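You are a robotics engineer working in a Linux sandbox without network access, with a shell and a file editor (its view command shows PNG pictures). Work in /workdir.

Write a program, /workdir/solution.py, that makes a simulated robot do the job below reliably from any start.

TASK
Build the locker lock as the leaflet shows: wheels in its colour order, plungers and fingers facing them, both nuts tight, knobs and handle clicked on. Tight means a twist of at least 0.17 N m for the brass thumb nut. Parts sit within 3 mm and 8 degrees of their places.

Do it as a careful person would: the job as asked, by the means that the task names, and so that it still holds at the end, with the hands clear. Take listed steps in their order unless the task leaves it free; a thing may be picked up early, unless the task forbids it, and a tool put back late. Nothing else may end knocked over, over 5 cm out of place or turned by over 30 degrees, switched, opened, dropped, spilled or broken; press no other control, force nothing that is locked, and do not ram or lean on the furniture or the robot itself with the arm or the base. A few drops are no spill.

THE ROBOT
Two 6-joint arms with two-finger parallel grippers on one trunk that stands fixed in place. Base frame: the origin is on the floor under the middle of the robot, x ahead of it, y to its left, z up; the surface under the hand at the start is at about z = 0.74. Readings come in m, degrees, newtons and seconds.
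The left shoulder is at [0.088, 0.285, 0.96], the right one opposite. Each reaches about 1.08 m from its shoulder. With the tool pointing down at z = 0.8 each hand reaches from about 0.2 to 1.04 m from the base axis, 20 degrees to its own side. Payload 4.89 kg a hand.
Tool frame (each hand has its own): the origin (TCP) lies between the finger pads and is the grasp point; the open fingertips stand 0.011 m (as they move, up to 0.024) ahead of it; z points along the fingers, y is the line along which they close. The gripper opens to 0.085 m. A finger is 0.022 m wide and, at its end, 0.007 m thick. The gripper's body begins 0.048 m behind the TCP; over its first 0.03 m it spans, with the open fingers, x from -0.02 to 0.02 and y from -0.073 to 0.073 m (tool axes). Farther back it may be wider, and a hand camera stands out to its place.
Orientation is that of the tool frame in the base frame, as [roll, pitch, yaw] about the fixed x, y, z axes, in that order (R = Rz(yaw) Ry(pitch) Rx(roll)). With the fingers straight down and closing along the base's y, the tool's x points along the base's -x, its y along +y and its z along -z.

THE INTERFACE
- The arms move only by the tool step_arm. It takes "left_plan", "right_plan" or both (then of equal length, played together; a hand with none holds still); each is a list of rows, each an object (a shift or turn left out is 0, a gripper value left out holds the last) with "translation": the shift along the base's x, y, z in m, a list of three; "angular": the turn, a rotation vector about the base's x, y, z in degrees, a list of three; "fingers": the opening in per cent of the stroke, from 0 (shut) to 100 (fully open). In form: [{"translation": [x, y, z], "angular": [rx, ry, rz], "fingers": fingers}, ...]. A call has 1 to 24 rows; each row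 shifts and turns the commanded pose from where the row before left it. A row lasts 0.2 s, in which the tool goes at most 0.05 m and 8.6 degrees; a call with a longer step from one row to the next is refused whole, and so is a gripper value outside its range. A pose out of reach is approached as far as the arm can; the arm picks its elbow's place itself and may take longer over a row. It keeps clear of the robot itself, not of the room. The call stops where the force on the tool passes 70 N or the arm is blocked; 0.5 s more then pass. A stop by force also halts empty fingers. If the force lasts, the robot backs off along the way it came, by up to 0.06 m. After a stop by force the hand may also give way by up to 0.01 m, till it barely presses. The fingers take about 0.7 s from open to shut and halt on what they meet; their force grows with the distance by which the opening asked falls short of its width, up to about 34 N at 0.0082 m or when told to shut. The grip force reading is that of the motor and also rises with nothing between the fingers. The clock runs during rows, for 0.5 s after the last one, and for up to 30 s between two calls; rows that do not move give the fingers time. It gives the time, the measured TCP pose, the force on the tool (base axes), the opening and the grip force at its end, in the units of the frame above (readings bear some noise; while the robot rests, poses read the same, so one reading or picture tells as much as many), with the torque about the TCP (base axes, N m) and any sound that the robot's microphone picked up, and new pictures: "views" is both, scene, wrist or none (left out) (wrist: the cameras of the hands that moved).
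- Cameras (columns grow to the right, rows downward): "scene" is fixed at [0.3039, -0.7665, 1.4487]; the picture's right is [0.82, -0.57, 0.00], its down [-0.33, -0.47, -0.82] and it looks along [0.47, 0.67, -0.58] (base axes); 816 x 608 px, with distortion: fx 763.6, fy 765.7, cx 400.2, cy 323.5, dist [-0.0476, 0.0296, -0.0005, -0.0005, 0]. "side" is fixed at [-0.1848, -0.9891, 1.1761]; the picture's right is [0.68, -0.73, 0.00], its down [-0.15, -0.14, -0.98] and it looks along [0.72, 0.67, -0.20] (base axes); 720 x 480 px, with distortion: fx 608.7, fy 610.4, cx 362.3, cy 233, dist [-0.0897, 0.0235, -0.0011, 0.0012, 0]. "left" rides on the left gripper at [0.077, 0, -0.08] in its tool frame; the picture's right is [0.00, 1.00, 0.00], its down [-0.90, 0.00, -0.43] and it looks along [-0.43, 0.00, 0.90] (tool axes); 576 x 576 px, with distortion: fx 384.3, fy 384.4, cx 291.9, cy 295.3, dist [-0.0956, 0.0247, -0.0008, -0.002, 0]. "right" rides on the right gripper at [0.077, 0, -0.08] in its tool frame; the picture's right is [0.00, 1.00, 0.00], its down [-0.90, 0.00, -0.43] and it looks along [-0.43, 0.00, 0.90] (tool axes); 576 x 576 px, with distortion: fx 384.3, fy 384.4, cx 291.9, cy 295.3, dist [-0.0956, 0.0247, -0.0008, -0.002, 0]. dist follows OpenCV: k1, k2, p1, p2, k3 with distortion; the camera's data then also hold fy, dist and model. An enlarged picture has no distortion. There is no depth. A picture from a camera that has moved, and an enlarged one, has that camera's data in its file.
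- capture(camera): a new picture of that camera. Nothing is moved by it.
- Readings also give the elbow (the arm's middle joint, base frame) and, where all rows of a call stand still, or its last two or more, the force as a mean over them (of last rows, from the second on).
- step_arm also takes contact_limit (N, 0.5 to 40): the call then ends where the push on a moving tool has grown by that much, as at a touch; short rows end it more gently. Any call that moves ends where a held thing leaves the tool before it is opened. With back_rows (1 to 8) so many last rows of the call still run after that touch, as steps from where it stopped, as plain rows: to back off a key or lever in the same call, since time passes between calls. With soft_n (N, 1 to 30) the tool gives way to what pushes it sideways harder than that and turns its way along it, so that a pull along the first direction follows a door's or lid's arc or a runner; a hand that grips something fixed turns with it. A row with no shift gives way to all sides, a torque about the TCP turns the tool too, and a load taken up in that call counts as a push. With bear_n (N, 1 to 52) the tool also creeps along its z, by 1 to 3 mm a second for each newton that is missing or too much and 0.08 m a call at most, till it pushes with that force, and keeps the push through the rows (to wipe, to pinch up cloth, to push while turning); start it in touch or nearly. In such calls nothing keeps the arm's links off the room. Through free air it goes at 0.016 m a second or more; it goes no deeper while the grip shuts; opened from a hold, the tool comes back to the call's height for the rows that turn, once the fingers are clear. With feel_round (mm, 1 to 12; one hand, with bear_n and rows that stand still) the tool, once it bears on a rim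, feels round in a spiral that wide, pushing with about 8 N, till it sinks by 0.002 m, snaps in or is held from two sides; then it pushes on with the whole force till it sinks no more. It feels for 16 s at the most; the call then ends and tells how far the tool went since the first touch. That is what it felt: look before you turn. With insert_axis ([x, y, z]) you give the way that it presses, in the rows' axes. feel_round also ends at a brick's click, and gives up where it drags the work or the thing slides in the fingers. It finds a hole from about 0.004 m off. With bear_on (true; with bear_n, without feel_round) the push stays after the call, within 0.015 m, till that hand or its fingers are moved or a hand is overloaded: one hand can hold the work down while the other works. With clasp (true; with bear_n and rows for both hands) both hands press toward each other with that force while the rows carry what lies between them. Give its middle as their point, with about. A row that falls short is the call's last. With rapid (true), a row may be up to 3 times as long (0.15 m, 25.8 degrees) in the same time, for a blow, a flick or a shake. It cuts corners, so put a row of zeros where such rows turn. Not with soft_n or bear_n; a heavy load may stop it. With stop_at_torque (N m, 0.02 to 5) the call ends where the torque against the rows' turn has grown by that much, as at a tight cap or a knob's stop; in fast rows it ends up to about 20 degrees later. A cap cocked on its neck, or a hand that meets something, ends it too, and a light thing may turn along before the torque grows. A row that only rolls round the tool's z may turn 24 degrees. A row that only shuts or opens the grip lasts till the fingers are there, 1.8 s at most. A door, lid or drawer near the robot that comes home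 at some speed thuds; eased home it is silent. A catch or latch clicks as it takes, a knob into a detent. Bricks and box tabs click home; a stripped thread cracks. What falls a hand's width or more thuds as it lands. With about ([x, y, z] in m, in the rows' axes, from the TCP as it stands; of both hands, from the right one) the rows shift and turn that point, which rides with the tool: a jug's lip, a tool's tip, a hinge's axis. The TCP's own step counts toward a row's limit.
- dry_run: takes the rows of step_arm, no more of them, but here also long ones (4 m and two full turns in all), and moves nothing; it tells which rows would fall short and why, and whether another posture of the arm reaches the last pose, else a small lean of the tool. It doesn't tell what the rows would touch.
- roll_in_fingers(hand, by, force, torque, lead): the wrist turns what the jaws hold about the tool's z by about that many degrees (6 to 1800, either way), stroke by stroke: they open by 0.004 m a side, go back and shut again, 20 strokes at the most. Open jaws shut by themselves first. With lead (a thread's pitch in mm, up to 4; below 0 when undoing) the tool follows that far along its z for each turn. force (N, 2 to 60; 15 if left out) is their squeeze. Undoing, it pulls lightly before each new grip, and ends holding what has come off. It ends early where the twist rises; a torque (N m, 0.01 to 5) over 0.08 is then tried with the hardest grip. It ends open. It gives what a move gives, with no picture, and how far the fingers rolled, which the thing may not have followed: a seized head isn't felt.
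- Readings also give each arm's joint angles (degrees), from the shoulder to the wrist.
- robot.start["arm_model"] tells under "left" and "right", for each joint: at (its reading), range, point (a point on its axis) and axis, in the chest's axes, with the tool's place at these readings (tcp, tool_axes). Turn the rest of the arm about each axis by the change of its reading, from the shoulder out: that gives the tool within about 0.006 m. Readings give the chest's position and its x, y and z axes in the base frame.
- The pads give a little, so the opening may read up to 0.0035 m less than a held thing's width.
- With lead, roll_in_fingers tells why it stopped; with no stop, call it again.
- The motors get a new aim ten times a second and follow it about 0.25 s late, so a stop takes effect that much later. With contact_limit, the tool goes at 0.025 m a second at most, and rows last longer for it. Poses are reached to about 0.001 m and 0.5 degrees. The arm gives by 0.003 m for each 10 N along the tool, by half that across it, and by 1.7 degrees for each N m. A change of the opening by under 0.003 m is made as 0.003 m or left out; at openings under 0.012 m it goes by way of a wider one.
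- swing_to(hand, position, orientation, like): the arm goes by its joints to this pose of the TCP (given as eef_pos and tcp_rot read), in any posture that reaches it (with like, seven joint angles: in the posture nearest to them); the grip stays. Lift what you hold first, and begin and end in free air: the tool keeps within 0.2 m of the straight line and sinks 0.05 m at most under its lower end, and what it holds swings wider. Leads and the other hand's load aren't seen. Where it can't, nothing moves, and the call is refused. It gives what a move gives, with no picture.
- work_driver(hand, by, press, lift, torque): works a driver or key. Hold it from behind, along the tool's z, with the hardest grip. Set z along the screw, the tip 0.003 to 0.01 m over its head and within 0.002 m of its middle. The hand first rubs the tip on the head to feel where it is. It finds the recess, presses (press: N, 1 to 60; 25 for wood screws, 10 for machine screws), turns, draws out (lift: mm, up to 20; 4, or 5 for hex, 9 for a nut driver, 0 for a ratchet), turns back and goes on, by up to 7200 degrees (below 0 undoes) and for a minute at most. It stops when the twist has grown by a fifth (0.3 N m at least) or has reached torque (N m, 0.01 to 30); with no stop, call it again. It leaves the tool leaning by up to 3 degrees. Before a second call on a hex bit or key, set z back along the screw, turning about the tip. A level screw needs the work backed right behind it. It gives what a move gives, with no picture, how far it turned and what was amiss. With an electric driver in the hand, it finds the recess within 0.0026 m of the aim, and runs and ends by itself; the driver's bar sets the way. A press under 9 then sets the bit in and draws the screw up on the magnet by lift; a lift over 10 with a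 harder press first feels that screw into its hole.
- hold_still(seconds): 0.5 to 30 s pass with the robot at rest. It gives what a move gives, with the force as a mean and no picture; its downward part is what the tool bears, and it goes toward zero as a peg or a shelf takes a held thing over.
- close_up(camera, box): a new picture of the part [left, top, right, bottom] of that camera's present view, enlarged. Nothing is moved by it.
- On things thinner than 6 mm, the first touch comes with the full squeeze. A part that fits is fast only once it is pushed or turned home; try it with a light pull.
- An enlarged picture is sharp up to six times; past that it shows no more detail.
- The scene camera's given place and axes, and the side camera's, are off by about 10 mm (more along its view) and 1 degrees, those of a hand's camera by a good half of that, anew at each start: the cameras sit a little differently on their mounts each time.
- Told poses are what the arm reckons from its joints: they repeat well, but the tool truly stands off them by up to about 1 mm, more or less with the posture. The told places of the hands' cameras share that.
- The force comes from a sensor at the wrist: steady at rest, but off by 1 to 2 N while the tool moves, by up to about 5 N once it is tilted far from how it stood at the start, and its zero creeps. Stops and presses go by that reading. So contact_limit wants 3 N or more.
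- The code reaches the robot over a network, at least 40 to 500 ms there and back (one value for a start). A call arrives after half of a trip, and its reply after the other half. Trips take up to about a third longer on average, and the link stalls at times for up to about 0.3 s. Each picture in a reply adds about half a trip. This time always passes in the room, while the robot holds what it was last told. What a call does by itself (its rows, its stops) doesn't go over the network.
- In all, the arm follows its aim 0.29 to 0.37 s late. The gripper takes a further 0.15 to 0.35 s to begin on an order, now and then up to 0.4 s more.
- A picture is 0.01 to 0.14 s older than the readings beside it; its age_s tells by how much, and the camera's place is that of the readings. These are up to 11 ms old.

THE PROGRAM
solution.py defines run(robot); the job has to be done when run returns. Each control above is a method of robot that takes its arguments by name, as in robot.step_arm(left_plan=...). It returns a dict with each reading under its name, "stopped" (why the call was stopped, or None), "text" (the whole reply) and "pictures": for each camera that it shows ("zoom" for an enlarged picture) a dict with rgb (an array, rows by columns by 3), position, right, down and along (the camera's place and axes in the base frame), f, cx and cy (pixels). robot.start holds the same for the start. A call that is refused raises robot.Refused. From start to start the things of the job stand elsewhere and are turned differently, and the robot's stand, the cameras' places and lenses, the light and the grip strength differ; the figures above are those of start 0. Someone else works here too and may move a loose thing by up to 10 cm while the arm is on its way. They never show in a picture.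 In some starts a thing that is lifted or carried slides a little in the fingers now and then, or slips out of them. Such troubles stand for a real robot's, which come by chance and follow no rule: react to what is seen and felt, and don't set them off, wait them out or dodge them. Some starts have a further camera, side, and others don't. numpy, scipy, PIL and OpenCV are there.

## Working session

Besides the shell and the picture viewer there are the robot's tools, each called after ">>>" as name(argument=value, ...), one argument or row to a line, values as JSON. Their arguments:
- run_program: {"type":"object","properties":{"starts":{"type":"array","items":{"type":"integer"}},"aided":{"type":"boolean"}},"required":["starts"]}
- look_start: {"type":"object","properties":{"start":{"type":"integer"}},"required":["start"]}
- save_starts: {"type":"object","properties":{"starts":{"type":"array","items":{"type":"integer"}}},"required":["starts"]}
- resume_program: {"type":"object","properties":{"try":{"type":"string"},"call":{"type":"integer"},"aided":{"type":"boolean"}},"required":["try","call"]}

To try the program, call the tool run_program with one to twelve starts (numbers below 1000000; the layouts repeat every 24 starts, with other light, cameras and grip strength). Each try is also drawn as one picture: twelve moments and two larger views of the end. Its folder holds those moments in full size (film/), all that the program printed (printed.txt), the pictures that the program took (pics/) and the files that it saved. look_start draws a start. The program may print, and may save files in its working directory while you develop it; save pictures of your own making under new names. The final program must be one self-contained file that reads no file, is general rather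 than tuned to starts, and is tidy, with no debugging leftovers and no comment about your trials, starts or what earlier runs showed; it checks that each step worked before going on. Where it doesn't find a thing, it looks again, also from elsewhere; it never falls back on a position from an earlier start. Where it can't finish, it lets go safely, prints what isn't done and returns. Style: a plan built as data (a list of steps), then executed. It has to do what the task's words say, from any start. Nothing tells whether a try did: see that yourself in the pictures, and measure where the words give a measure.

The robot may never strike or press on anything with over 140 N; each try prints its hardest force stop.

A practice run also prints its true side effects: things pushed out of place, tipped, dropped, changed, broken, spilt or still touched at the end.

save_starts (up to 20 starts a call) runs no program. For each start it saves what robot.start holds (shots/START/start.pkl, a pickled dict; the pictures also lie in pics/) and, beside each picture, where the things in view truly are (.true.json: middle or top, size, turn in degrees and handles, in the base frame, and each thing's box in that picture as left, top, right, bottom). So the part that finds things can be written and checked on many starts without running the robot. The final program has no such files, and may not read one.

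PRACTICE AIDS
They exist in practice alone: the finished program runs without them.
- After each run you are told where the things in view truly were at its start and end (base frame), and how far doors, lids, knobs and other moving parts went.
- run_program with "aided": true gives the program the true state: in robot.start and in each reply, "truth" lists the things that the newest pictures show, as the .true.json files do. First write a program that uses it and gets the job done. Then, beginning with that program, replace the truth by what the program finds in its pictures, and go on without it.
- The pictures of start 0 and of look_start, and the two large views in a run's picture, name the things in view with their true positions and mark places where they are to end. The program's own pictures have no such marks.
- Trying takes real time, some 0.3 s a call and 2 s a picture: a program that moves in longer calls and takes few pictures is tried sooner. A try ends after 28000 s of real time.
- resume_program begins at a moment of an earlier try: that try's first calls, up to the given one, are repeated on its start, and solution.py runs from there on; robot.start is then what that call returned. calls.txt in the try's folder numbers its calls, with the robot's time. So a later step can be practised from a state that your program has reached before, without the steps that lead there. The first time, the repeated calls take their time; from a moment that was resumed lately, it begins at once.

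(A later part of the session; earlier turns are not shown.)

```bash
cd /workdir; cat src/e_arm.py src/f_bench.py src/g_plan.py
```

```text
# ---------------------------------------------------------------- the arms

FULL_STRETCH = 817.0  # upper arm and forearm in line
WRIST_ASIDE = 134.0  # from the arm's plane to the wrist
WRIST_LINK = 100.0
TOOL_LENGTH = 242.0  # from the wrist to the TCP
ARM_RADIUS = 48.0
DOWN = np.diag([-1.0, 1.0, -1.0])


def tool_axes(yaw, lean=0.0, towards=0.0):
    """Fingers down and the camera looking along yaw, then leaned so that the fingers point towards a bearing."""
    return turn(lean * heading(towards - 90)) @ turn((0, 0, yaw)) @ DOWN


@dataclass
class Posture:
    slack: np.ndarray  # what is left of the arm's stretch
    roll: np.ndarray  # the last joint, counter-clockwise seen from behind the tool
    room: np.ndarray  # the gap to the wall


class Arm:
    """One arm with its hand and camera."""

    def __init__(self, robot, name):
        self.robot, self.name = robot, name
        self.side = 1 if name == "left" else -1
        self.reply = robot.start
        self.offset = np.zeros(3)  # what the arm's own reckoning is short of
        self.shoulder = 1000 * (np.array(robot.start["arm_model"][name]["point"][0]) + robot.start["chest position"])
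        self.lens = robot.start["pictures"][name]
        self.told_mount = inverse(self.tool) @ camera_pose(self.lens)
        self.mount, self.doubt = self.told_mount, 12.0
        self.wall = flat(0, 1e4, 0)  # its y points into the wall
        self.rest = pose((370, 310 * self.side, 1000), DOWN)
        self.lag = np.zeros(6)  # from the tool to the pose last commanded

    def reading(self, what):
        return np.array(self.reply[f"{self.name}_{what}"], float)

    @property
    def tool(self):
        axes = Rotation.from_euler("xyz", self.reading("tcp_rot"), degrees=True).as_matrix()
        return pose(1000 * self.reading("eef_pos") + self.offset, axes)

    @property
    def aim(self):
        return nudged(self.tool, self.lag)

    @property
    def opening(self):
        return 1000 * float(self.reading("grip_width"))

    @property
    def force(self):
        return self.reading("ft_force")

    def posture(self, tool):
        """How the arm stands for a tool pose, or for an array of them."""
        x, z = tool[..., :3, 0], tool[..., :3, 2]
        wrist = tool[..., :3, 3] - TOOL_LENGTH * z - self.shoulder
        aside = np.degrees(np.arcsin(np.minimum(1.0, WRIST_ASIDE / np.linalg.norm(wrist[..., :2], axis=-1))))
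        across = heading(bearing(wrist) + self.side * aside + 90)
        link = np.cross(z, across)
        link /= np.linalg.norm(link, axis=-1, keepdims=True) + 1e-9
        forearm_end = wrist - WRIST_LINK * link + self.side * WRIST_ASIDE * across
        roll = np.degrees(np.arctan2((np.cross(link, x) * z).sum(-1), -(link * x).sum(-1)))
        depth = inverse(self.wall)[1]
        joints = (np.stack([wrist, forearm_end]) + self.shoulder) @ depth[:3] + depth[3]
        hand = (depth @ tool)[..., :3] @ HAND_CORNERS.T + (depth @ tool)[..., 3:]
        return Posture(FULL_STRETCH - np.linalg.norm(forearm_end, axis=-1), roll,
                       -np.maximum(joints.max(0) + ARM_RADIUS, hand.max(-1)))

    def reaches(self, tool, slack=3.0):
        posture = self.posture(tool)
        return (posture.slack > slack) & (np.abs(posture.roll) < 168) & (posture.room > 15) & (self.side * tool[..., 1, 3] > -250)

    def drawn_in(self, tool):
        """The nearest pose with these axes that is in reach and off the wall."""
        for _ in range(4):
            posture = self.posture(tool)
            if posture.slack > 2 and posture.room > 13:
                break
            inward = heading(bearing(self.shoulder - tool[:3, 3]))
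            tool = shifted(tool, max(0.0, 2.5 - posture.slack) * inward - max(0.0, 14 - posture.room) * self.wall[:3, 1])
        return tool

    def eye_at(self, position, axes):
        """The tool pose that brings the camera to a position, as nearly as the arm can."""
        return self.drawn_in(pose(position - axes @ self.mount[:3, 3], axes))

    def way(self, start, end, pace):
        """Poses from start to end, one for each row, turning the way that the last joint allows."""
        spin = yaw_of(end[:3, :3] @ start[:3, :3].T)
        spin += 360 * np.round((self.posture(end).roll - self.posture(start).roll - spin) / 360)
        rest = turn_of(turn((0, 0, -spin)) @ end[:3, :3] @ start[:3, :3].T)
        shift = end[:3, 3] - start[:3, 3]
        count = int(np.ceil(max(np.linalg.norm(shift) / pace, np.linalg.norm(rest + spin * UP) / 8.0, 1e-6)))
        return [self.drawn_in(pose(start[:3, 3] + t * shift, turn(t * spin * UP) @ turn(t * rest) @ start[:3, :3]))
                for t in np.arange(1, count) / count] + [end]

    def play(self, rows, **options):
        """Runs the rows; tells whether they ran to their end."""
        for batch in (rows[first:first + 24] for first in range(0, len(rows), 24)):
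            aim = self.aim
            for row in batch:
                aim = nudged(aim, np.r_[1000 * np.array(row.get("translation", (0, 0, 0))), row.get("angular", (0, 0, 0))])
            self.reply = self.robot.step_arm(**{f"{self.name}_plan": batch}, **options)
            lag = difference(aim, self.tool)
            followed = not self.reply["stopped"] and "bear_n" not in options and np.linalg.norm(lag) < 4
            self.lag = lag * followed * (1.0 if np.linalg.norm(self.force) > 2 else 0.75)
            if self.reply["stopped"] or np.linalg.norm(lag[:3]) > 12:
                return False
        return True

    def move(self, *goals, pace=46.0, opening=None, idle=1, **options):
        rows, here = [], self.aim
        for goal in goals:
            for there in self.way(here, goal, pace):
                shift, spin = there[:3, 3] - here[:3, 3], turn_of(there[:3, :3] @ here[:3, :3].T)
                count = int(max(np.linalg.norm(shift) / 49.5, np.linalg.norm(spin) / 8.5)) + 1
                rows += [{"translation": (shift / count / 1000).tolist(), "angular": (spin / count).tolist()}] * count
                here = there
        if opening is not None:
            rows[len(rows) // 2] = dict(rows[len(rows) // 2], fingers=100 * min(opening / STROKE, 1.0))
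        return self.play(rows + [{}] * idle, **options)

    def roll(self, by, **options):
        """Turns the tool about its own z, clockwise seen from behind."""
        count = int(abs(by) / 23) + 1
        return self.play([{"angular": (self.tool[:3, 2] * by / count).tolist()}] * count + [{}], **options)

    def screw(self, by, torque, lead):
        """Turns what is between the fingers, stroke by stroke; tells whether the twist rose to the torque."""
        self.reply = self.robot.roll_in_fingers(hand=self.name, by=by, torque=torque, lead=lead)
        self.lag = np.zeros(6)
        return "rose to the torque" in (self.reply["stopped"] or "")

    def fingers(self, opening):
        return self.play([{"fingers": 100 * float(np.clip(opening / STROKE, 0, 1))}])

    def look(self, points=None):
        """A picture that just holds the points, or the camera's whole view."""
        size = len(self.lens["rgb"])
        box = [0, 0, size, size]
        if points is not None:
            seen = apply(inverse(self.tool @ self.mount), points)
            rays = np.clip(seen[:, :2] / np.maximum(seen[:, 2:], 10), -1, 1)
            rays *= 1 + self.lens["dist"][0] * (rays ** 2).sum(1, keepdims=True)
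            uv = np.clip(self.lens["f"] * rays + (self.lens["cx"], self.lens["cy"]), 0, size)
            half = int(np.clip(np.ptp(uv, axis=0).max() / 2, size / 12, size / 2))
            u, v = np.clip((uv.min(0) + uv.max(0)) / 2, half, size - half).astype(int).tolist()
            box = [u - half, v - half, u + half, v + half]
        picture = self.robot.close_up(camera=self.name, box=box)["pictures"]["zoom"]
        tool = shifted(camera_pose(picture) @ inverse(self.told_mount), self.offset)
        return View(picture, tool, tool @ self.mount, self.doubt, self.opening)


# ---------------------------------------------------------------- what stands on the table

class Setback(Exception):
    """Something did not go as meant; worth another look and another try."""


class Stuck(Exception):
    """The job cannot go on."""


@dataclass(eq=False)
class Part:
    kind: Kind
    at: np.ndarray
    fitted: bool = False

    @property
    def middle(self):
        return apply(self.at, self.kind.shape.middle)

    def distance(self, point):
        return self.kind.shape.distance(apply(inverse(self.at), point))


class Bench:
    """The table and everything on it, as last seen."""

    def __init__(self):
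        self.base = self.table = None
        self.fixtures = {}
        self.parts = []
        self.wanted = []  # the kind of each part that the lock needs
        self.last_seen = {}  # for a kind, where one went missing

    def things(self, but=None):
        return [*self.fixtures.items(), *((p.kind.shape, p.at) for p in self.parts if p is not but)]

    def loose(self, kind):
        return [p for p in self.parts if p.kind is kind and not p.fitted]

    def missing(self):
        return {kind for kind in self.wanted if sum(p.kind is kind for p in self.parts) < self.wanted.count(kind)}

    def add(self, kind, at):
        self.parts.append(Part(kind, at))
        if kind.shape is COVER:
            self.fixtures.setdefault(STICKS, at)

    def lose(self, part):
        self.parts.remove(part)
        part.fitted, self.last_seen[part.kind] = False, part.middle

    def covers(self, spot):
        """Whether a known part accounts for what is seen at a spot."""
        return any(p.distance(spot) < 9 for p in self.parts)

    def over_base(self, spot):
        return (np.abs(apply(inverse(self.base), spot)) < BASE.high)[:2].all()


class Relief:
    """The height of whatever stands on each square millimetre of the table, grown sideways by a margin."""

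    CORNER, SIZE = np.array([200, -900]), np.array([1200, 1800])

    def __init__(self, things, margin, ground=TABLE_Z):
        self.heights = np.full(self.SIZE[::-1], ground, np.float32)
        hulls = [apply(at, s.hull()) for shape, at in things for s in shape.solids]
        for hull in sorted(hulls, key=lambda h: h[:, 2].max()):
            outline = cv2.convexHull(np.rint(hull[:, :2] - self.CORNER).astype(np.int32))
            cv2.fillConvexPoly(self.heights, outline, max(hull[:, 2].max(), ground))
        self.heights = cv2.dilate(self.heights, disc(margin))

    def under(self, points):
        cells = np.clip(np.rint(points[..., :2] - self.CORNER).astype(int), 0, self.SIZE - 1)
        return self.heights[cells[..., 1], cells[..., 0]]

    def room(self, at, points):
        """How far points that ride on a pose could sink before they touch."""
        points = apply(at, points)
        return (points[:, 2] - self.under(points)).min()


@functools.lru_cache
def hand_points(*openings):
    return np.vstack([CAMERA_AND_WRIST.skin(10), *(hand_shape(round(opening)).skin(4) for opening in openings)])


# ---------------------------------------------------------------- choosing grasps

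SPARE = 5.0  # between each open pad and the part
STAND_OFF = 65.0  # how far back the hand waits while it looks at a part
RUN_IN = 25.0  # how far it comes straight along the fingers
MOST_PITCH = 48
REGRASP_COST = 4.0


@dataclass
class Place:
    """Where a part is to end."""
    at: np.ndarray
    depth: float = 20.0  # how far it comes straight down to get there
    lean: float = 90.0  # the most that the tool may lean
    fall: float = 0.0  # how far it may be left to slide down by itself, where the fingers cannot follow
    proud: float = 0.0  # how far short it comes to rest until it is made fast
    finish: str = None  # how it is fitted; None for a spot on the table

    def misfit(self, part):
        """How far a part stands aside of this place, over it, and turned from it."""
        period = part.kind.period or 360
        spin = (yaw_of(inverse(self.at) @ part.at) + period / 2) % period - period / 2
        return apart(part.at, self.at) + lean_of(part.at) / 4, (part.at - self.at)[2, 3], spin * (not part.kind.reversible)


@dataclass
class Grasp:
    come: np.ndarray  # the tool's pose in the part's frame as the fingers shut
    held: np.ndarray  # the same while the part is carried
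    leave: np.ndarray  # the tool's pose in the place's frame as the fingers open
    width: float  # 0 where the shut fingertips only press on the part
    opening: float
    cost: float
    rough: bool = False  # good only for putting the part on the table, to be looked at anew


@dataclass
class Move:
    cost: float
    part: Part
    arm: Arm
    grasp: Grasp
    place: Place


@functools.lru_cache(None)
def tool_over(hold, top, pitch, cant):
    """The tool's pose over a part's axis, as deep as the hold allows and with the pads' lowest corner close to the axis."""
    tip, half = fingertip(hold.width), hold.width / 2 + SPARE + 7.5
    tool = pose(rotation=turn((0, pitch, 0)) @ DOWN)
    corner = 11 * np.sign(pitch)
    tool = shifted(tool, (corner * (1 - abs(pitch) / 50), 0, 0) - apply(tool, (-corner, 0, tip)))
    canted = pose((max(hold.low, 0) + top) / 2 * UP, turn((cant, 0, 0)))
    lowest = apply(canted @ tool, corners((-11, -half, tip), (11, half, tip)))[:, 2].min()
    return canted @ raised(tool, (hold.low - lowest) / canted[2, 2])


@functools.lru_cache
def upright_grasps(kind):
    """Grasps with which a part can be fitted or set down."""
    grasps, top = [], kind.shape.high[2]
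    for hold in kind.holds:
        for pitch, yaw, along in itertools.product(either_way(*range(0, MOST_PITCH + 1, 6)), hold.bearings, hold.along):
            spot = flat(along, 0, 0, yaw)
            skin = apply(inverse(spot @ tool_over(hold, top, pitch, 0)), kind.shape.skin(3))
            if hand_shape(hold.width + 4).distance(skin).min() < 0.8:
                continue
            for cant, skew in itertools.product(hold.cants, hold.skews):
                come = spot @ flat(0, 0, 0, skew) @ tool_over(hold, top, pitch, cant)
                held = spot @ tool_over(hold, top, pitch, 0 if hold.squares_up else cant)
                opening = (hold.width + 30 * abs(heading(skew)[1])) / heading(skew)[0] + 2 * SPARE
                cost = hold.cost + abs(pitch) / 12 + abs(cant) / 2.5 + abs(skew) / 6 + (along / 22) ** 2
                grasps.append(Grasp(come, held, held, hold.width, opening, cost))
    return grasps


def pinches(part):
    """(tool pose in the part's frame, width, cost) wherever a part, as it lies, offers the pads two opposite faces."""
    skin = part.kind.shape.skin(1.5 if part.kind.shape.radius < 50 else 4)
    skin = apply(part.at, skin)
    centre, lie = skin.mean(0), bearing(part.at[:3, 2 if abs(part.at[2, 2]) < 0.95 else 0])
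    for yaw, pitch, cant in itertools.product(every(15), either_way(0, 18, 32, 42, 50), either_way(0, 20)):
        axes = turn((lie + yaw) * UP) @ turn((cant, 0, 0)) @ turn((0, pitch, 0)) @ DOWN
        points = (skin - centre) @ axes
        for aside in either_way(0, 6, 12, 18):
            x, y, z = points[np.abs(points[:, 0] - aside) < 12.5].T
            rocked = y + 0.15 * np.array([x, -x, z, -z])
            for depth in (6, 9, 13, 18, 24, 31) if len(z) else ():
                tip = z.min() + depth
                between, gripped = y[z < tip + 1.5], rocked[:, (np.abs(x - aside) < 8.5) & (z < tip - 4.5)]
                width = np.ptp(between)
                end = centre + axes @ (aside, between.min() + width / 2, tip)
                if width > 70 or end[2] - np.abs(axes[2]) @ (11, width / 2 + 11, 0) < TABLE_Z + 1:
                    break
                if gripped.size and np.ptp(gripped, axis=1).min() > 0.975 * width - 0.5:
                    tool = pose(end - fingertip(width) * axes[:, 2], axes)
                    if CAMERA_AND_WRIST.distance(apply(inverse(tool), skin)).min() > 0:
                        yield inverse(part.at) @ tool, width, abs(aside) / 6 + abs(cant) / 8 + 30 / depth


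def rough_grasps(part):
    """Grasps of a part that lies anyhow; they leave it upright or, where the hand cannot, on some other face."""
    grasps, kind = [], part.kind
    hull, camera = kind.shape.hull(), CAMERA_AND_WRIST.hull()
    rests, steady = kind.shape.rests()
    leans = np.minimum(lean_of(rests), 180 - lean_of(rests) * kind.reversible)
    as_it_is = np.array([gap_between(kind, rest, pose(rotation=part.at[:3, :3]), spun=True) < 4 for rest in rests])
    to_come = (leans > 1) * (12 + 12 * (as_it_is | (leans > lean_of(part.at) + 10))) + leans / 10
    for come, width, cost in pinches(part):
        opening = max(round(width + 8), 14)
        hand = apply(come, np.vstack([camera, hand_shape(opening).hull()]))
        for most in (36, 42, MOST_PITCH):
            tilts = np.maximum(180 - lean_of(rests @ come) - most, 0)
            costs = to_come + 5 * tilts / steady + 30 * (tilts > 0.75 * steady)
            best = costs.argmin()
            end = pose(rotation=turn(tilts[best] * heading(bearing((rests[best] @ come)[:3, 2]) + 90))) @ rests[best]
            foot = apply(end, hull)[:, 2].min()
            drop = max(0.0, foot + 2 - apply(end, hand)[:, 2].min())
            grasps.append(Grasp(come, come, raised(end @ come, drop - foot), width, opening, cost + costs[best] + drop / 2, True))
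    return grasps


def strain(arm, tools, rise, most_slant=67):
    """What each tool pose costs the arm; infinite where it, or the way up or back from it, is out of reach."""
    posture = arm.posture(tools)
    sight = (tools[..., :3, :3] @ (arm.mount[:3, 3] - 20 * UP))
    slant = np.degrees(np.arccos(sight[..., 2] / np.linalg.norm(sight, axis=-1)))
    cost = (posture.roll / 160) ** 4 + np.maximum(slant - 42, 0) / 8 + np.maximum(20 - posture.slack, 0) / 12
    reached = arm.reaches(tools, 4) & arm.reaches(raised(tools, rise), 2.5) & arm.reaches(tools @ pose(-RUN_IN * UP), 1)
    return np.where(reached & (slant < most_slant) & (lean_of(tools) > 127), cost, np.inf)


class Planner:
    """Finds a move of one part with one of the given grasps.

    After setbacks it varies its choice, so that the same move is not tried over and over.
    """

    def __init__(self, bench, arms, part, grasps, setbacks=0):
        self.bench, self.arms, self.part, self.grasps, self.setbacks = bench, arms, part, grasps, setbacks
        self.tight, self.wide = (Relief(bench.things(but=part), margin) for margin in (1, 4))
        self.rough = grasps[0].rough
        whim = np.random.default_rng(setbacks).random(len(grasps)) * max(setbacks - 1, 0)
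        tools = part.at @ np.array([g.come for g in grasps])
        self.pick_costs = {arm: [g.cost for g in grasps] + whim + strain(arm, tools, 15) for arm in arms}
        self.pick_crowding = functools.lru_cache(None)(self.pick_crowding)

    def crowding(self, tool, *openings):
        hand = hand_points(*(round(opening) for opening in openings))
        if self.wide.room(tool, hand) > 0.9:
            return 0.0
        return 1.5 if self.tight.room(tool, hand) > 0.9 else np.inf

    def pick_crowding(self, index):
        """What the things round the part add to a grasp's cost; infinite if the hand or the swinging part would hit one."""
        grasp, worst = self.grasps[index], 0.0
        tool = self.part.at @ grasp.come
        swing = yaw_of(grasp.come @ inverse(grasp.held))
        for share in (0.4, 0.7, 1) if abs(swing) > 5 else ():
            swung = pose(tool[:3, 3], turn(share * swing * UP)) @ pose(-tool[:3, 3]) @ self.part.at
            if self.wide.room(swung, self.part.kind.shape.skin(6)) < -2:
                return np.inf
        for back in (0, 12, 25, 45):
            if worst < np.inf:
                worst = max(worst, self.crowding(tool @ pose(-back * UP), grasp.width, grasp.opening))
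        return worst

    def move_to(self, place):
        """The cheapest move straight to a place, or None."""
        kind = self.part.kind
        anyhow = self.rough and kind.shape.radius < 40
        yaws = every(45 if anyhow else 15 if kind.reversible else kind.period or 360)
        tools = np.array([place.at @ flat(0, 0, 0, yaw) for yaw in yaws])[:, None] @ np.array([g.leave for g in self.grasps])
        best = None
        for arm in self.arms:
            costs = self.pick_costs[arm] + strain(arm, tools, place.depth + 8, 90 if self.rough else 67)
            costs[180 - lean_of(tools) > place.lean + 0.5] = np.inf
            for end, index in zip(*np.unravel_index(np.argsort(costs, axis=None), costs.shape)):
                if costs[end, index] >= (best.cost if best else np.inf):
                    break
                grasp, cost = self.grasps[index], costs[end, index] + self.pick_crowding(index)
                if cost < np.inf:
                    cost += self.crowding(raised(tools[end, index], place.fall), grasp.width, grasp.width + 2 * SPARE)
                if cost < (best.cost if best else np.inf):
                    best = Move(cost, self.part, arm, grasp, replace(place, at=tools[end, index] @ inverse(grasp.held)))
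        return best

    def free_spots(self, near):
        """Poses on the near half of the table with room all round, the handiest first."""
        roomy = Relief(self.bench.things(but=self.part), 40 if self.rough else 22)
        spots = [self.bench.base @ flat(x, y, 0, yaw) for x in range(-300, 301, 20) for y in range(-290, -100, 20)
                 for yaw in every(30)]
        spots.sort(key=lambda at: apart(at, near) + 0.3 * apart(at, self.part.at) + abs(wrap(yaw_of(at) - yaw_of(near))))
        free = (at for at in spots if roomy.room(at, self.part.kind.shape.skin(6)) > -0.5)
        return itertools.islice(free, 12 * self.setbacks, None)

    def move_aside(self):
        """The cheapest move to a free spot, or None."""
        moves = [self.move_to(Place(spot)) for spot in itertools.islice(self.free_spots(self.part.at), 0, 700, 61)]
        return min(filter(None, moves), key=lambda move: move.cost + apart(move.place.at, self.part.at) / 100, default=None)

    def move_towards(self, goal):
        """The move straight to the goal or, if that is awkward, to a spot from which it is easy; or None."""
        direct = self.move_to(goal)
        if direct and direct.cost < REGRASP_COST:
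            return direct
        for spot in itertools.islice(self.free_spots(goal.at), 0, 300, 5):
            first = self.move_to(Place(spot))
            second = first and Planner(self.bench, self.arms, Part(self.part.kind, spot), self.grasps).move_to(goal)
            if second:
                first.cost += second.cost + REGRASP_COST
                return direct if direct and direct.cost < first.cost else first
        return direct


def drag_clear(bench, arms, part, setbacks):
    """The move that frees the sides of a part best by sliding it under the shut fingertips, or None."""
    skin = apply(part.at, part.kind.shape.skin(4))
    aside = np.linalg.norm((skin - part.middle)[:, :2], axis=1)
    tight, roomy = (Relief(bench.things(but=part), margin) for margin in (0, 16))

    def rubs(shift):
        return (tight.under(skin + shift) > skin[:, 2] + 2).sum()

    def cost(shift):
        return (roomy.under(skin[aside < 40] + shift) > TABLE_Z).mean() + np.linalg.norm(shift) / 2000

    shifts = [length * heading(a) for length in (20, 40, 80, 150) for a in every(15, 5 * setbacks % 15)]
    shifts = [s for s in sorted(shifts, key=cost) if cost(s) < cost(0)]
    shift = next((s for s in shifts if all(rubs(t * s) <= rubs(0) + 2 for t in np.arange(1, 21) / 20)), None)
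    top = np.r_[part.middle[:2], skin[aside < 12, 2].max() + fingertip(0)]
    tools = [pose(top, tool_axes(yaw)) for yaw in every(15)]
    options = [(strain(arm, tool, 30) + strain(arm, shifted(tool, shift), 30), arm, inverse(part.at) @ tool)
               for arm in arms for tool in tools if shift is not None and tight.room(tool, hand_points(0)) > 1]
    effort, arm, come = min(options, key=lambda option: option[0], default=(np.inf, None, None))
    return Move(effort, part, arm, Grasp(come, come, come, 0, 0, 0, True), Place(shifted(part.at, shift))) if effort < np.inf else None


def next_move(bench, arms, part, goal, setbacks):
    """A move that brings a part on: towards its goal, else to a free spot, else a neighbour away, else a drag."""
    def towards():
        return lean_of(part.at) < 45 and Planner(bench, arms, part, upright_grasps(part.kind), setbacks).move_towards(goal)

    def aside(which=part):
        grasps = rough_grasps(which)
        return grasps and Planner(bench, arms, which, grasps, setbacks).move_aside()

    neighbours = [p for p in bench.parts if p is not part and not p.fitted and p.distance(part.middle) < 40]
    means = [aside, towards] if setbacks > 1 and bench.over_base(part.middle) else [towards, aside]
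    means += [functools.partial(aside, p) for p in sorted(neighbours, key=lambda p: p.distance(part.middle))]
    return next(filter(None, (plan() for plan in means)), None) or drag_clear(bench, arms, part, setbacks)
```

```bash
cd /workdir; cat src/h_survey.py
```

```text
# ---------------------------------------------------------------- looking the table over

CLEARANCE = 11.0


@dataclass
class Stranger:
    """A patch on the table that is not yet accounted for."""
    spot: np.ndarray
    reach: np.ndarray  # half the size of a box that holds the whole thing
    area: float
    kinds: list  # what its colour allows it to be
    plain: bool  # whether it is seen whole and steeply enough to tell


class Lookout:
    """Uses the hand cameras to keep the bench up to date."""

    def __init__(self, bench, arms):
        self.bench, self.arms = bench, arms
        self.colours = None
        self.swerve = 0  # how far the cameras are turned from their usual bearings

    def detour(self, arm, start, goal, load):
        """The tool's poses at the bends of a way on which its load stays over bare table for as long as it can."""
        clutter = Relief(self.bench.things(but=load), int(min(load.kind.shape.radius, 30)) + 10)
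        middle = apply(inverse(start), load.middle)
        first, last = apply(start, middle) * (1, 1, 0), apply(goal, middle) * (1, 1, 0)
        bends = np.array([first, *((x, y * arm.side, 0) for x in range(580, 1000, 35) for y in range(-200, 560, 35))])
        gates = np.array([last, *(last + 115 * heading(np.arange(0, 360, 15)))])

        def cost(a, b):
            cluttered = clutter.under(a + np.linspace(0, 1, 60).reshape(-1, 1, 1, 1) * (b - a)) > TABLE_Z
            length = np.linalg.norm(b - a, axis=-1)
            return length * (1 + 10 * cluttered.mean(0)) + 30 * (length > 0)

        costs = cost(first, bends[:, None]) + cost(bends[:, None], gates) + cost(gates, last)
        bend, gate = np.unravel_index(costs.argmin(), costs.shape)
        spots = np.array([first, bends[bend], gates[gate]])
        gone = np.cumsum(np.linalg.norm(np.diff(spots, axis=0), axis=1))
        turns = [start, *arm.way(start, goal, 10)]
        level = min(apply(t, middle)[2] for t in (start, goal)) * UP
        return [arm.drawn_in(pose(spot + level, turns[round((len(turns) - 1) * length / (gone[-1] + 1e-6))][:3, :3]) @ pose(-middle))
                for spot, length, chosen in zip(spots[1:], gone, (bend, gate)) if chosen]

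    def travel(self, arm, goal, opening=None, load=None):
        """Takes the hand, with the part that it may hold, to a pose, passing over whatever is or may be in the way."""
        for other in self.arms:
            if other is not arm and goal is not arm.rest and apart(other.tool, other.rest) > 20:
                self.travel(other, other.rest)
        start = arm.aim
        points, bends = hand_points(round(arm.opening), round(opening or arm.opening)), [start, goal]
        if load:
            points = np.vstack([points, apply(inverse(start) @ load.at, load.kind.shape.skin(4))])
            bends[1:1] = self.detour(arm, start, goal, load)
        relief, poses = Relief(self.bench.things(but=load), 14, TABLE_Z + 21), []
        for leg in zip(bends, bends[1:]):
            level = min(t[2, 3] for t in leg)
            for _ in range(5):
                ends = [arm.drawn_in(raised(t, max(0.0, level - t[2, 3]))) for t in leg]
                lack = CLEARANCE - min(relief.room(t, points) for t in [ends[0], *arm.way(*ends, 10)])
                if lack <= 0:
                    break
                level = max(level + lack + 0.5, min(level + 2 * lack, max(t[2, 3] for t in leg)))
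            poses += [ends[0], ends[0], ends[1], ends[1]]
        if not arm.move(*poses, goal, opening=opening, pace=30 if load else 46):
            raise Setback(f"the {arm.name} arm did not get where it was sent")

    def hover(self, arm, eye, yaw=0.0, lean=0.0):
        self.travel(arm, arm.eye_at(eye, tool_axes(yaw, lean, bearing(eye - arm.shoulder))), opening=STROKE)

    def find_base(self, arm):
        for y in (50, 200, -100):
            self.hover(arm, np.array([650, y, TABLE_Z + 360]))
            view = arm.look()
            match, at = max((search(view, BASE, [flat(830, y, TABLE_Z + z, yaw) for yaw in range(-130, -49, 2)], 220, 4.0)[0]
                             for z in (-14, 0, 14)), key=lambda item: item[0])
            if match > 0.22:
                self.bench.base = flat(*at[:2, 3], TABLE_Z, yaw_of(at))
                return
        raise Stuck("the lock's base is nowhere to be seen")

    def calibrate(self, arm):
        """Finds how the camera really sits on the hand, from the finger pads and four views of the base."""
        base, outward = self.bench.base, bearing(self.bench.base[:3, 3] - arm.shoulder)
        self.hover(arm, apply(base, (-20 * arm.side, -200, 340)))
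        views = [arm.look()]
        axes = tool_axes(outward + 120, 12, outward)
        self.travel(arm, arm.drawn_in(pose(apply(base, (-40 * arm.side, 0, FLOOR)) - 115 * axes[:, 2], axes)))
        for roll in (0, 120, 120):
            arm.roll(roll)
            views.append(arm.look())

        def placed(x):
            mount = arm.told_mount @ nudged(np.eye(4), x[:6])
            return [inverse(v.tool @ mount) @ nudged(base, x[6:]) for v in views] + [inverse(mount)] * len(views)

        sights = [(v, BASE, 2.0, ()) for v in views]
        rough = fit(sights, placed, (6, 6, 12, 0.5, 0.5, 0.5, 20, 20, 0, 0, 0, 5), np.repeat((16, 12, 8, 6, 4, 3, 2), 2))
        x = rough + fit(sights + [(v, PADS, 0.25, ()) for v in views], lambda x: placed(rough + x),
                        (6, 6, 12, 1, 1, 1, 20, 20, 2, 0.2, 0.2, 5), np.repeat((4, 3, 2, 1.5, 1, 0.7, 0.5, 0.3, 0.2), 2))
        if np.mean([v.support(BASE, v.camera @ at) for v, at in zip(views, placed(x))]) < 0.65 or abs(x[8]) > 4:
            raise Setback(f"the {arm.name} camera's pictures do not agree")
        print(arm.name, "calibration", x)  #D
        arm.mount, arm.doubt = arm.told_mount @ nudged(np.eye(4), x[:6]), 1.5
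        if BASE not in self.bench.fixtures:
            self.bench.base = self.bench.table = self.bench.fixtures[BASE] = nudged(base, x[6:] * (1, 1, 0, 0, 0, 1))
        arm.offset = arm.offset + (self.bench.base - nudged(base, x[6:]))[:3, 3]

    def true_arm(self, arm, part=None):
        """Corrects the arm's reckoning in its present posture by a look at a fitted part, or else at the base."""
        shape, at = (part.kind.shape, part.at) if part else (BASE, self.bench.base)
        view = arm.look(around(shape, at, 0) if part else None)
        screens = [(p.kind.shape, p.at) for p in self.bench.parts if p is not part]
        seen = refine([view], shape, at, (3, 3, 0, 0, 0, 0), COARSE[2:], screens, 0.7 if part else 1.5)
        print("  hub" if part else "  base", difference(seen, at)[:2], view.support(shape, seen, screens))  #D
        if view.support(shape, seen, screens) > 0.6:
            arm.offset = arm.offset + 0.85 * (at - seen)[:3, 3]

    def find_table(self, arm):
        """The wall runs along the table's left edge, where the left arm has to mind it."""
        self.hover(arm, apply(self.bench.base, (-300, -300, 360)), yaw=30)
        view = arm.look()
        table = refine([view], TABLE, self.bench.table, (80, 80, 0, 0, 0, 0), (40, 20, 10, 5, 3), step=2.0)
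        print("table", table[:3, 3], view.support(TABLE, table))  #D
        self.bench.table = table
        arm.wall = table @ flat(TABLE.low[0] - 12, 0, 0, 90)

    def find_leaflet(self, arm):
        for x in (-20, -130, 70):
            self.hover(arm, apply(self.bench.base, (x, -150, 330)), lean=22)
            view, at = arm.look(), self.bench.base @ flat(0, 230, 0) @ LEAFLET_STANCE
            for span in (170, 40, 20):
                at = search(view, LEAFLET, [nudged(at, (0, 0, 0, 0, 0, a)) for a in range(-8, 9, 2)], span, 3.0)[0][1]
            at = refine([view], LEAFLET, at, (20, 20, 0, 0, 0, 5), (10, 6, 4, 4, 3, 2, 2, 1.5, 1), step=2.0)
            print("leaflet", at[:3, 3], view.support(LEAFLET, at))  #D
            if view.support(LEAFLET, at) > 0.5:
                self.bench.fixtures[LEAFLET_STAND] = at @ inverse(LEAFLET_STANCE)
                yield at

    def read_leaflet(self, arm):
        """Takes the wheels' colours from the leaflet's third panel."""
        for at in self.find_leaflet(arm):
            self.hover(arm, apply(self.bench.base, (0, -130, 330)), lean=44)
            at = refine([arm.look()], LEAFLET, at, (6, 6, 0, 0, 0, 1), (4, 3, 2, 1.5, 1), step=2.0)
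            drawn = apply(at, np.array(DRAWN_WHEELS)[:, None] + corners((-3.5, -1, 0), (3.5, 1, 0)))
            seen = np.median(tones(arm.look(drawn.reshape(-1, 3)).colours(drawn)), axis=1)[:, :2]
            print(seen.ravel())  #D
            for order in itertools.permutations(DRAWN_TONES):
                cast = seen - [DRAWN_TONES[colour] for colour in order]
                if np.linalg.norm(cast - cast.mean(0), axis=1).max() < 0.33:
                    self.colours = order
                    return
        raise Stuck("the leaflet cannot be read")

    def strangers(self, view):
        """The patches on the table that look like parts and are none of the known ones, the largest first."""
        on_table = cv2.erode(view.shadow([(TABLE, self.bench.table)], 0), np.ones((15, 15))) > 0
        free = on_table & (view.shadow([(view.hand, view.tool), *self.bench.things()], 4) == 0)
        for uv, tone in sorted(patches(view, free), key=lambda patch: -len(patch[0])):
            points = view.on_level(uv, TABLE_Z + 10)
            spot = (points.min(0) + points.max(0)) / 2
            area = len(uv) / view.scale(spot) ** 2
            kinds = [kind for kind in KINDS.values() if may_show(kind, tone)]
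            if area > 70 and kinds and sample(view.shadow(self.bench.things(), 5), uv).mean() < 0.5:
                margin = 45 if KINDS["cam"] in kinds and abs(tone[2]) < 0.7 and area < 700 else 16
                plain = view.shows(uv).all() and apart(pose(spot), view.camera) < 1.2 * (view.camera[2, 3] - TABLE_Z)
                yield Stranger(spot, np.ptp(points, axis=0) / 2 + (margin, margin, 14), area, kinds, plain)

    def scan(self, arm):
        """Adds the new parts in the camera's view to the bench; gives the strangers that it could not make out."""
        unclear = []
        for s in self.strangers(arm.look()):
            found = s.plain and recognise(arm.look(corners(s.spot - s.reach, s.spot + s.reach)), s.kinds, s.spot, s.area)
            print("  patch", s.spot[:2], round(s.area), found and (found[0].name, found[1][:2, 3], round(yaw_of(found[1]))))  #D
            if not found:
                unclear.append(s)
            elif not self.bench.covers(apply(found[1], found[0].shape.middle)):
                self.bench.add(*found)
        return unclear

    def stand_over(self, spot, aside=0.0, height=260.0):
        """Brings the nearer arm's camera over a spot, aside of the arm's line by an angle; gives that arm."""
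        arm = min(self.arms, key=lambda a: np.linalg.norm(spot - a.shoulder))
        yaw = bearing(spot - arm.shoulder) + aside * arm.side + self.swerve
        self.hover(arm, spot - 0.35 * height * heading(yaw) + height * UP, yaw, lean=8.0)
        return arm

    def survey(self):
        """Scans the whole table, then the unclear spots while parts are missing; gives what stays unclear."""
        unclear = []
        for arm in sorted(self.arms, key=lambda a: -apart(a.tool, a.rest)):
            for x, y, yaw, lean in ((110, -80, 0, 15), (125, -255, 0, 0), (370, -260, 10, 0), (370, -80, 10, 15)):
                self.hover(arm, apply(self.bench.table, (-x * arm.side, y, 360)), yaw * arm.side + self.swerve, lean)
                unclear += self.scan(arm)
        for aside, s in itertools.product((55, -40), unclear):
            if self.bench.missing() & set(s.kinds) and not self.bench.covers(s.spot):
                self.scan(self.stand_over(s.spot, aside))
        return [s for s in unclear if not self.bench.covers(s.spot)]

    def examine(self, kind, spot, span):
        """(evidence, pose) for a part that lies anyhow near a spot, from three sides; unless that is plain, twice."""
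        height, found = max(210.0, 2 * kind.shape.radius), (0.0, None)
        for _ in range(2):
            reach = np.array([span, span, 10]) + kind.shape.radius * np.array([1, 1, 0.3])
            views = [self.stand_over(spot, aside, height).look(corners(spot - reach, spot + reach)) for aside in (-90, 0, 90)]
            evidence, at = locate(views, kind, spot, span, self.bench.things())
            middle = apply(at, kind.shape.middle)
            print("  examine", kind.name, spot, round(span), evidence, middle, lean_of(at), yaw_of(at))  #D
            found = max((found[0] - 0.1, found[1]), (evidence, at), key=lambda item: item[0])
            if evidence < 0.4 or (evidence > 0.8 and np.linalg.norm((middle - spot)[:2]) < 20):
                break
            spot, span = middle, 18
        return found

    def haunts(self, kind):
        """(spot, span) wherever a missing part may be: round where it was last seen, then anywhere on the table or the base."""
        near = np.r_[self.bench.last_seen.get(kind, self.bench.base[:, 3])[:2], TABLE_Z]
        along = np.clip(apply(inverse(self.bench.base), near)[0], -135, 135) + np.arange(-270, 271, 90)
        stretches = [(apply(self.bench.base, (x, 0, 36)), 58) for x in along if abs(x) < 200]

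        def between(spots, least, most):
            ranked = sorted(spots, key=lambda item: np.linalg.norm(item[0] - near))
            return [item for item in ranked if least <= np.linalg.norm(item[0] - near) < most]

        def likely(strangers):
            return [(s.spot, 10 + kind.shape.radius) for s in strangers if kind in s.kinds or self.swerve]

        strangers = [s for aside in (0, 70) for s in self.strangers(self.stand_over(near, aside, 330).look())]
        yield from between(likely(strangers), 0, 220) + between(stretches, 0, 220)
        yield from between(likely(self.survey()), 0, np.inf) + between(stretches, 220, np.inf)

    def seek(self, kind):
        """Finds a missing part: the first plain sighting counts, else the best fair one, else it looks from other sides."""
        for self.swerve in (0, 25, -25):
            best, done = (0.46, None), []
            for spot, span in self.haunts(kind):
                if kind in self.bench.missing() and all(np.linalg.norm(spot - other) > 15 for other in done):
                    best = max(best, self.examine(kind, spot, span), key=lambda item: item[0])
                    done.append(spot)
                if best[0] > 0.58:
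                    break
            if kind in self.bench.missing() and best[1] is not None:
                self.bench.add(kind, best[1])
            if self.bench.loose(kind):
                return
        raise Stuck(f"a {kind.name} is nowhere to be found")

    def review(self, parts):
        """Looks at fitted parts from two sides; one that is not true to its place counts as loose or lost again."""
        views = {part: [] for part in parts}
        for arm in sorted(self.arms, key=lambda a: -apart(a.tool, a.rest)):
            self.hover(arm, apply(self.bench.base, (-10 - 60 * arm.side, -70, 300)))
            self.true_arm(arm)
            for part in parts:
                views[part].append(arm.look(around(part.kind.shape, part.at, 8)))
        for part, pair in views.items():
            kind, others = part.kind, self.bench.things(but=part)
            seen = refine(pair, kind.shape, part.at, (2, 2, 2, 0, 0, 3 * bool(kind.period)), COARSE[2:], others)
            marked = [turned_to_mark(view, kind, seen) for view in pair if kind.mark]
            spins = [wrap(yaw_of(at) - yaw_of(seen)) for at in marked if at is not None]
            seen = seen @ flat(0, 0, 0, min(spins, key=abs, default=0))
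            off = difference(seen, part.at)
            print("  review", kind.name, off, np.round(spins), [round(v.support(kind.shape, seen, others), 2) for v in pair])  #D
            if max(view.support(kind.shape, seen, others) for view in pair) < 0.45:
                self.bench.lose(part)
            elif np.linalg.norm(off[:3]) > 2.4 or abs(off[5]) > 4.5:
                part.at, part.fitted = seen, False

    def confirm(self, arm, part):
        """Corrects a loose part's pose from close by; tells whether it is still there."""
        kind, was, others = part.kind, part.at, self.bench.things(but=part)
        view = arm.look(around(kind.shape, was, 12))
        if lean_of(was) < 0.01:
            fits = likely_poses(view, kind, np.r_[part.middle[:2], was[2, 3]], 8)
            at = max(fits, key=lambda item: item[0] - abs(wrap(yaw_of(item[1]) - yaw_of(was))) / 4000)[1]
            period = kind.period or 1e-6
            at = at @ flat(0, 0, 0, period * round(wrap(yaw_of(was) - yaw_of(at)) / period))
        else:
            at = refine([view], kind.shape, was, (2, 2, 0, 0, 0, 0), COARSE[2:], others)
        marked = turned_to_mark(view, kind, at) if kind.mark else None
        part.at = at if marked is None else marked
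        print("  confirm", kind.name, view.support(kind.shape, at, others), difference(part.at, was), marked is not None)  #D
        return view.support(kind.shape, at, others) > 0.5
```

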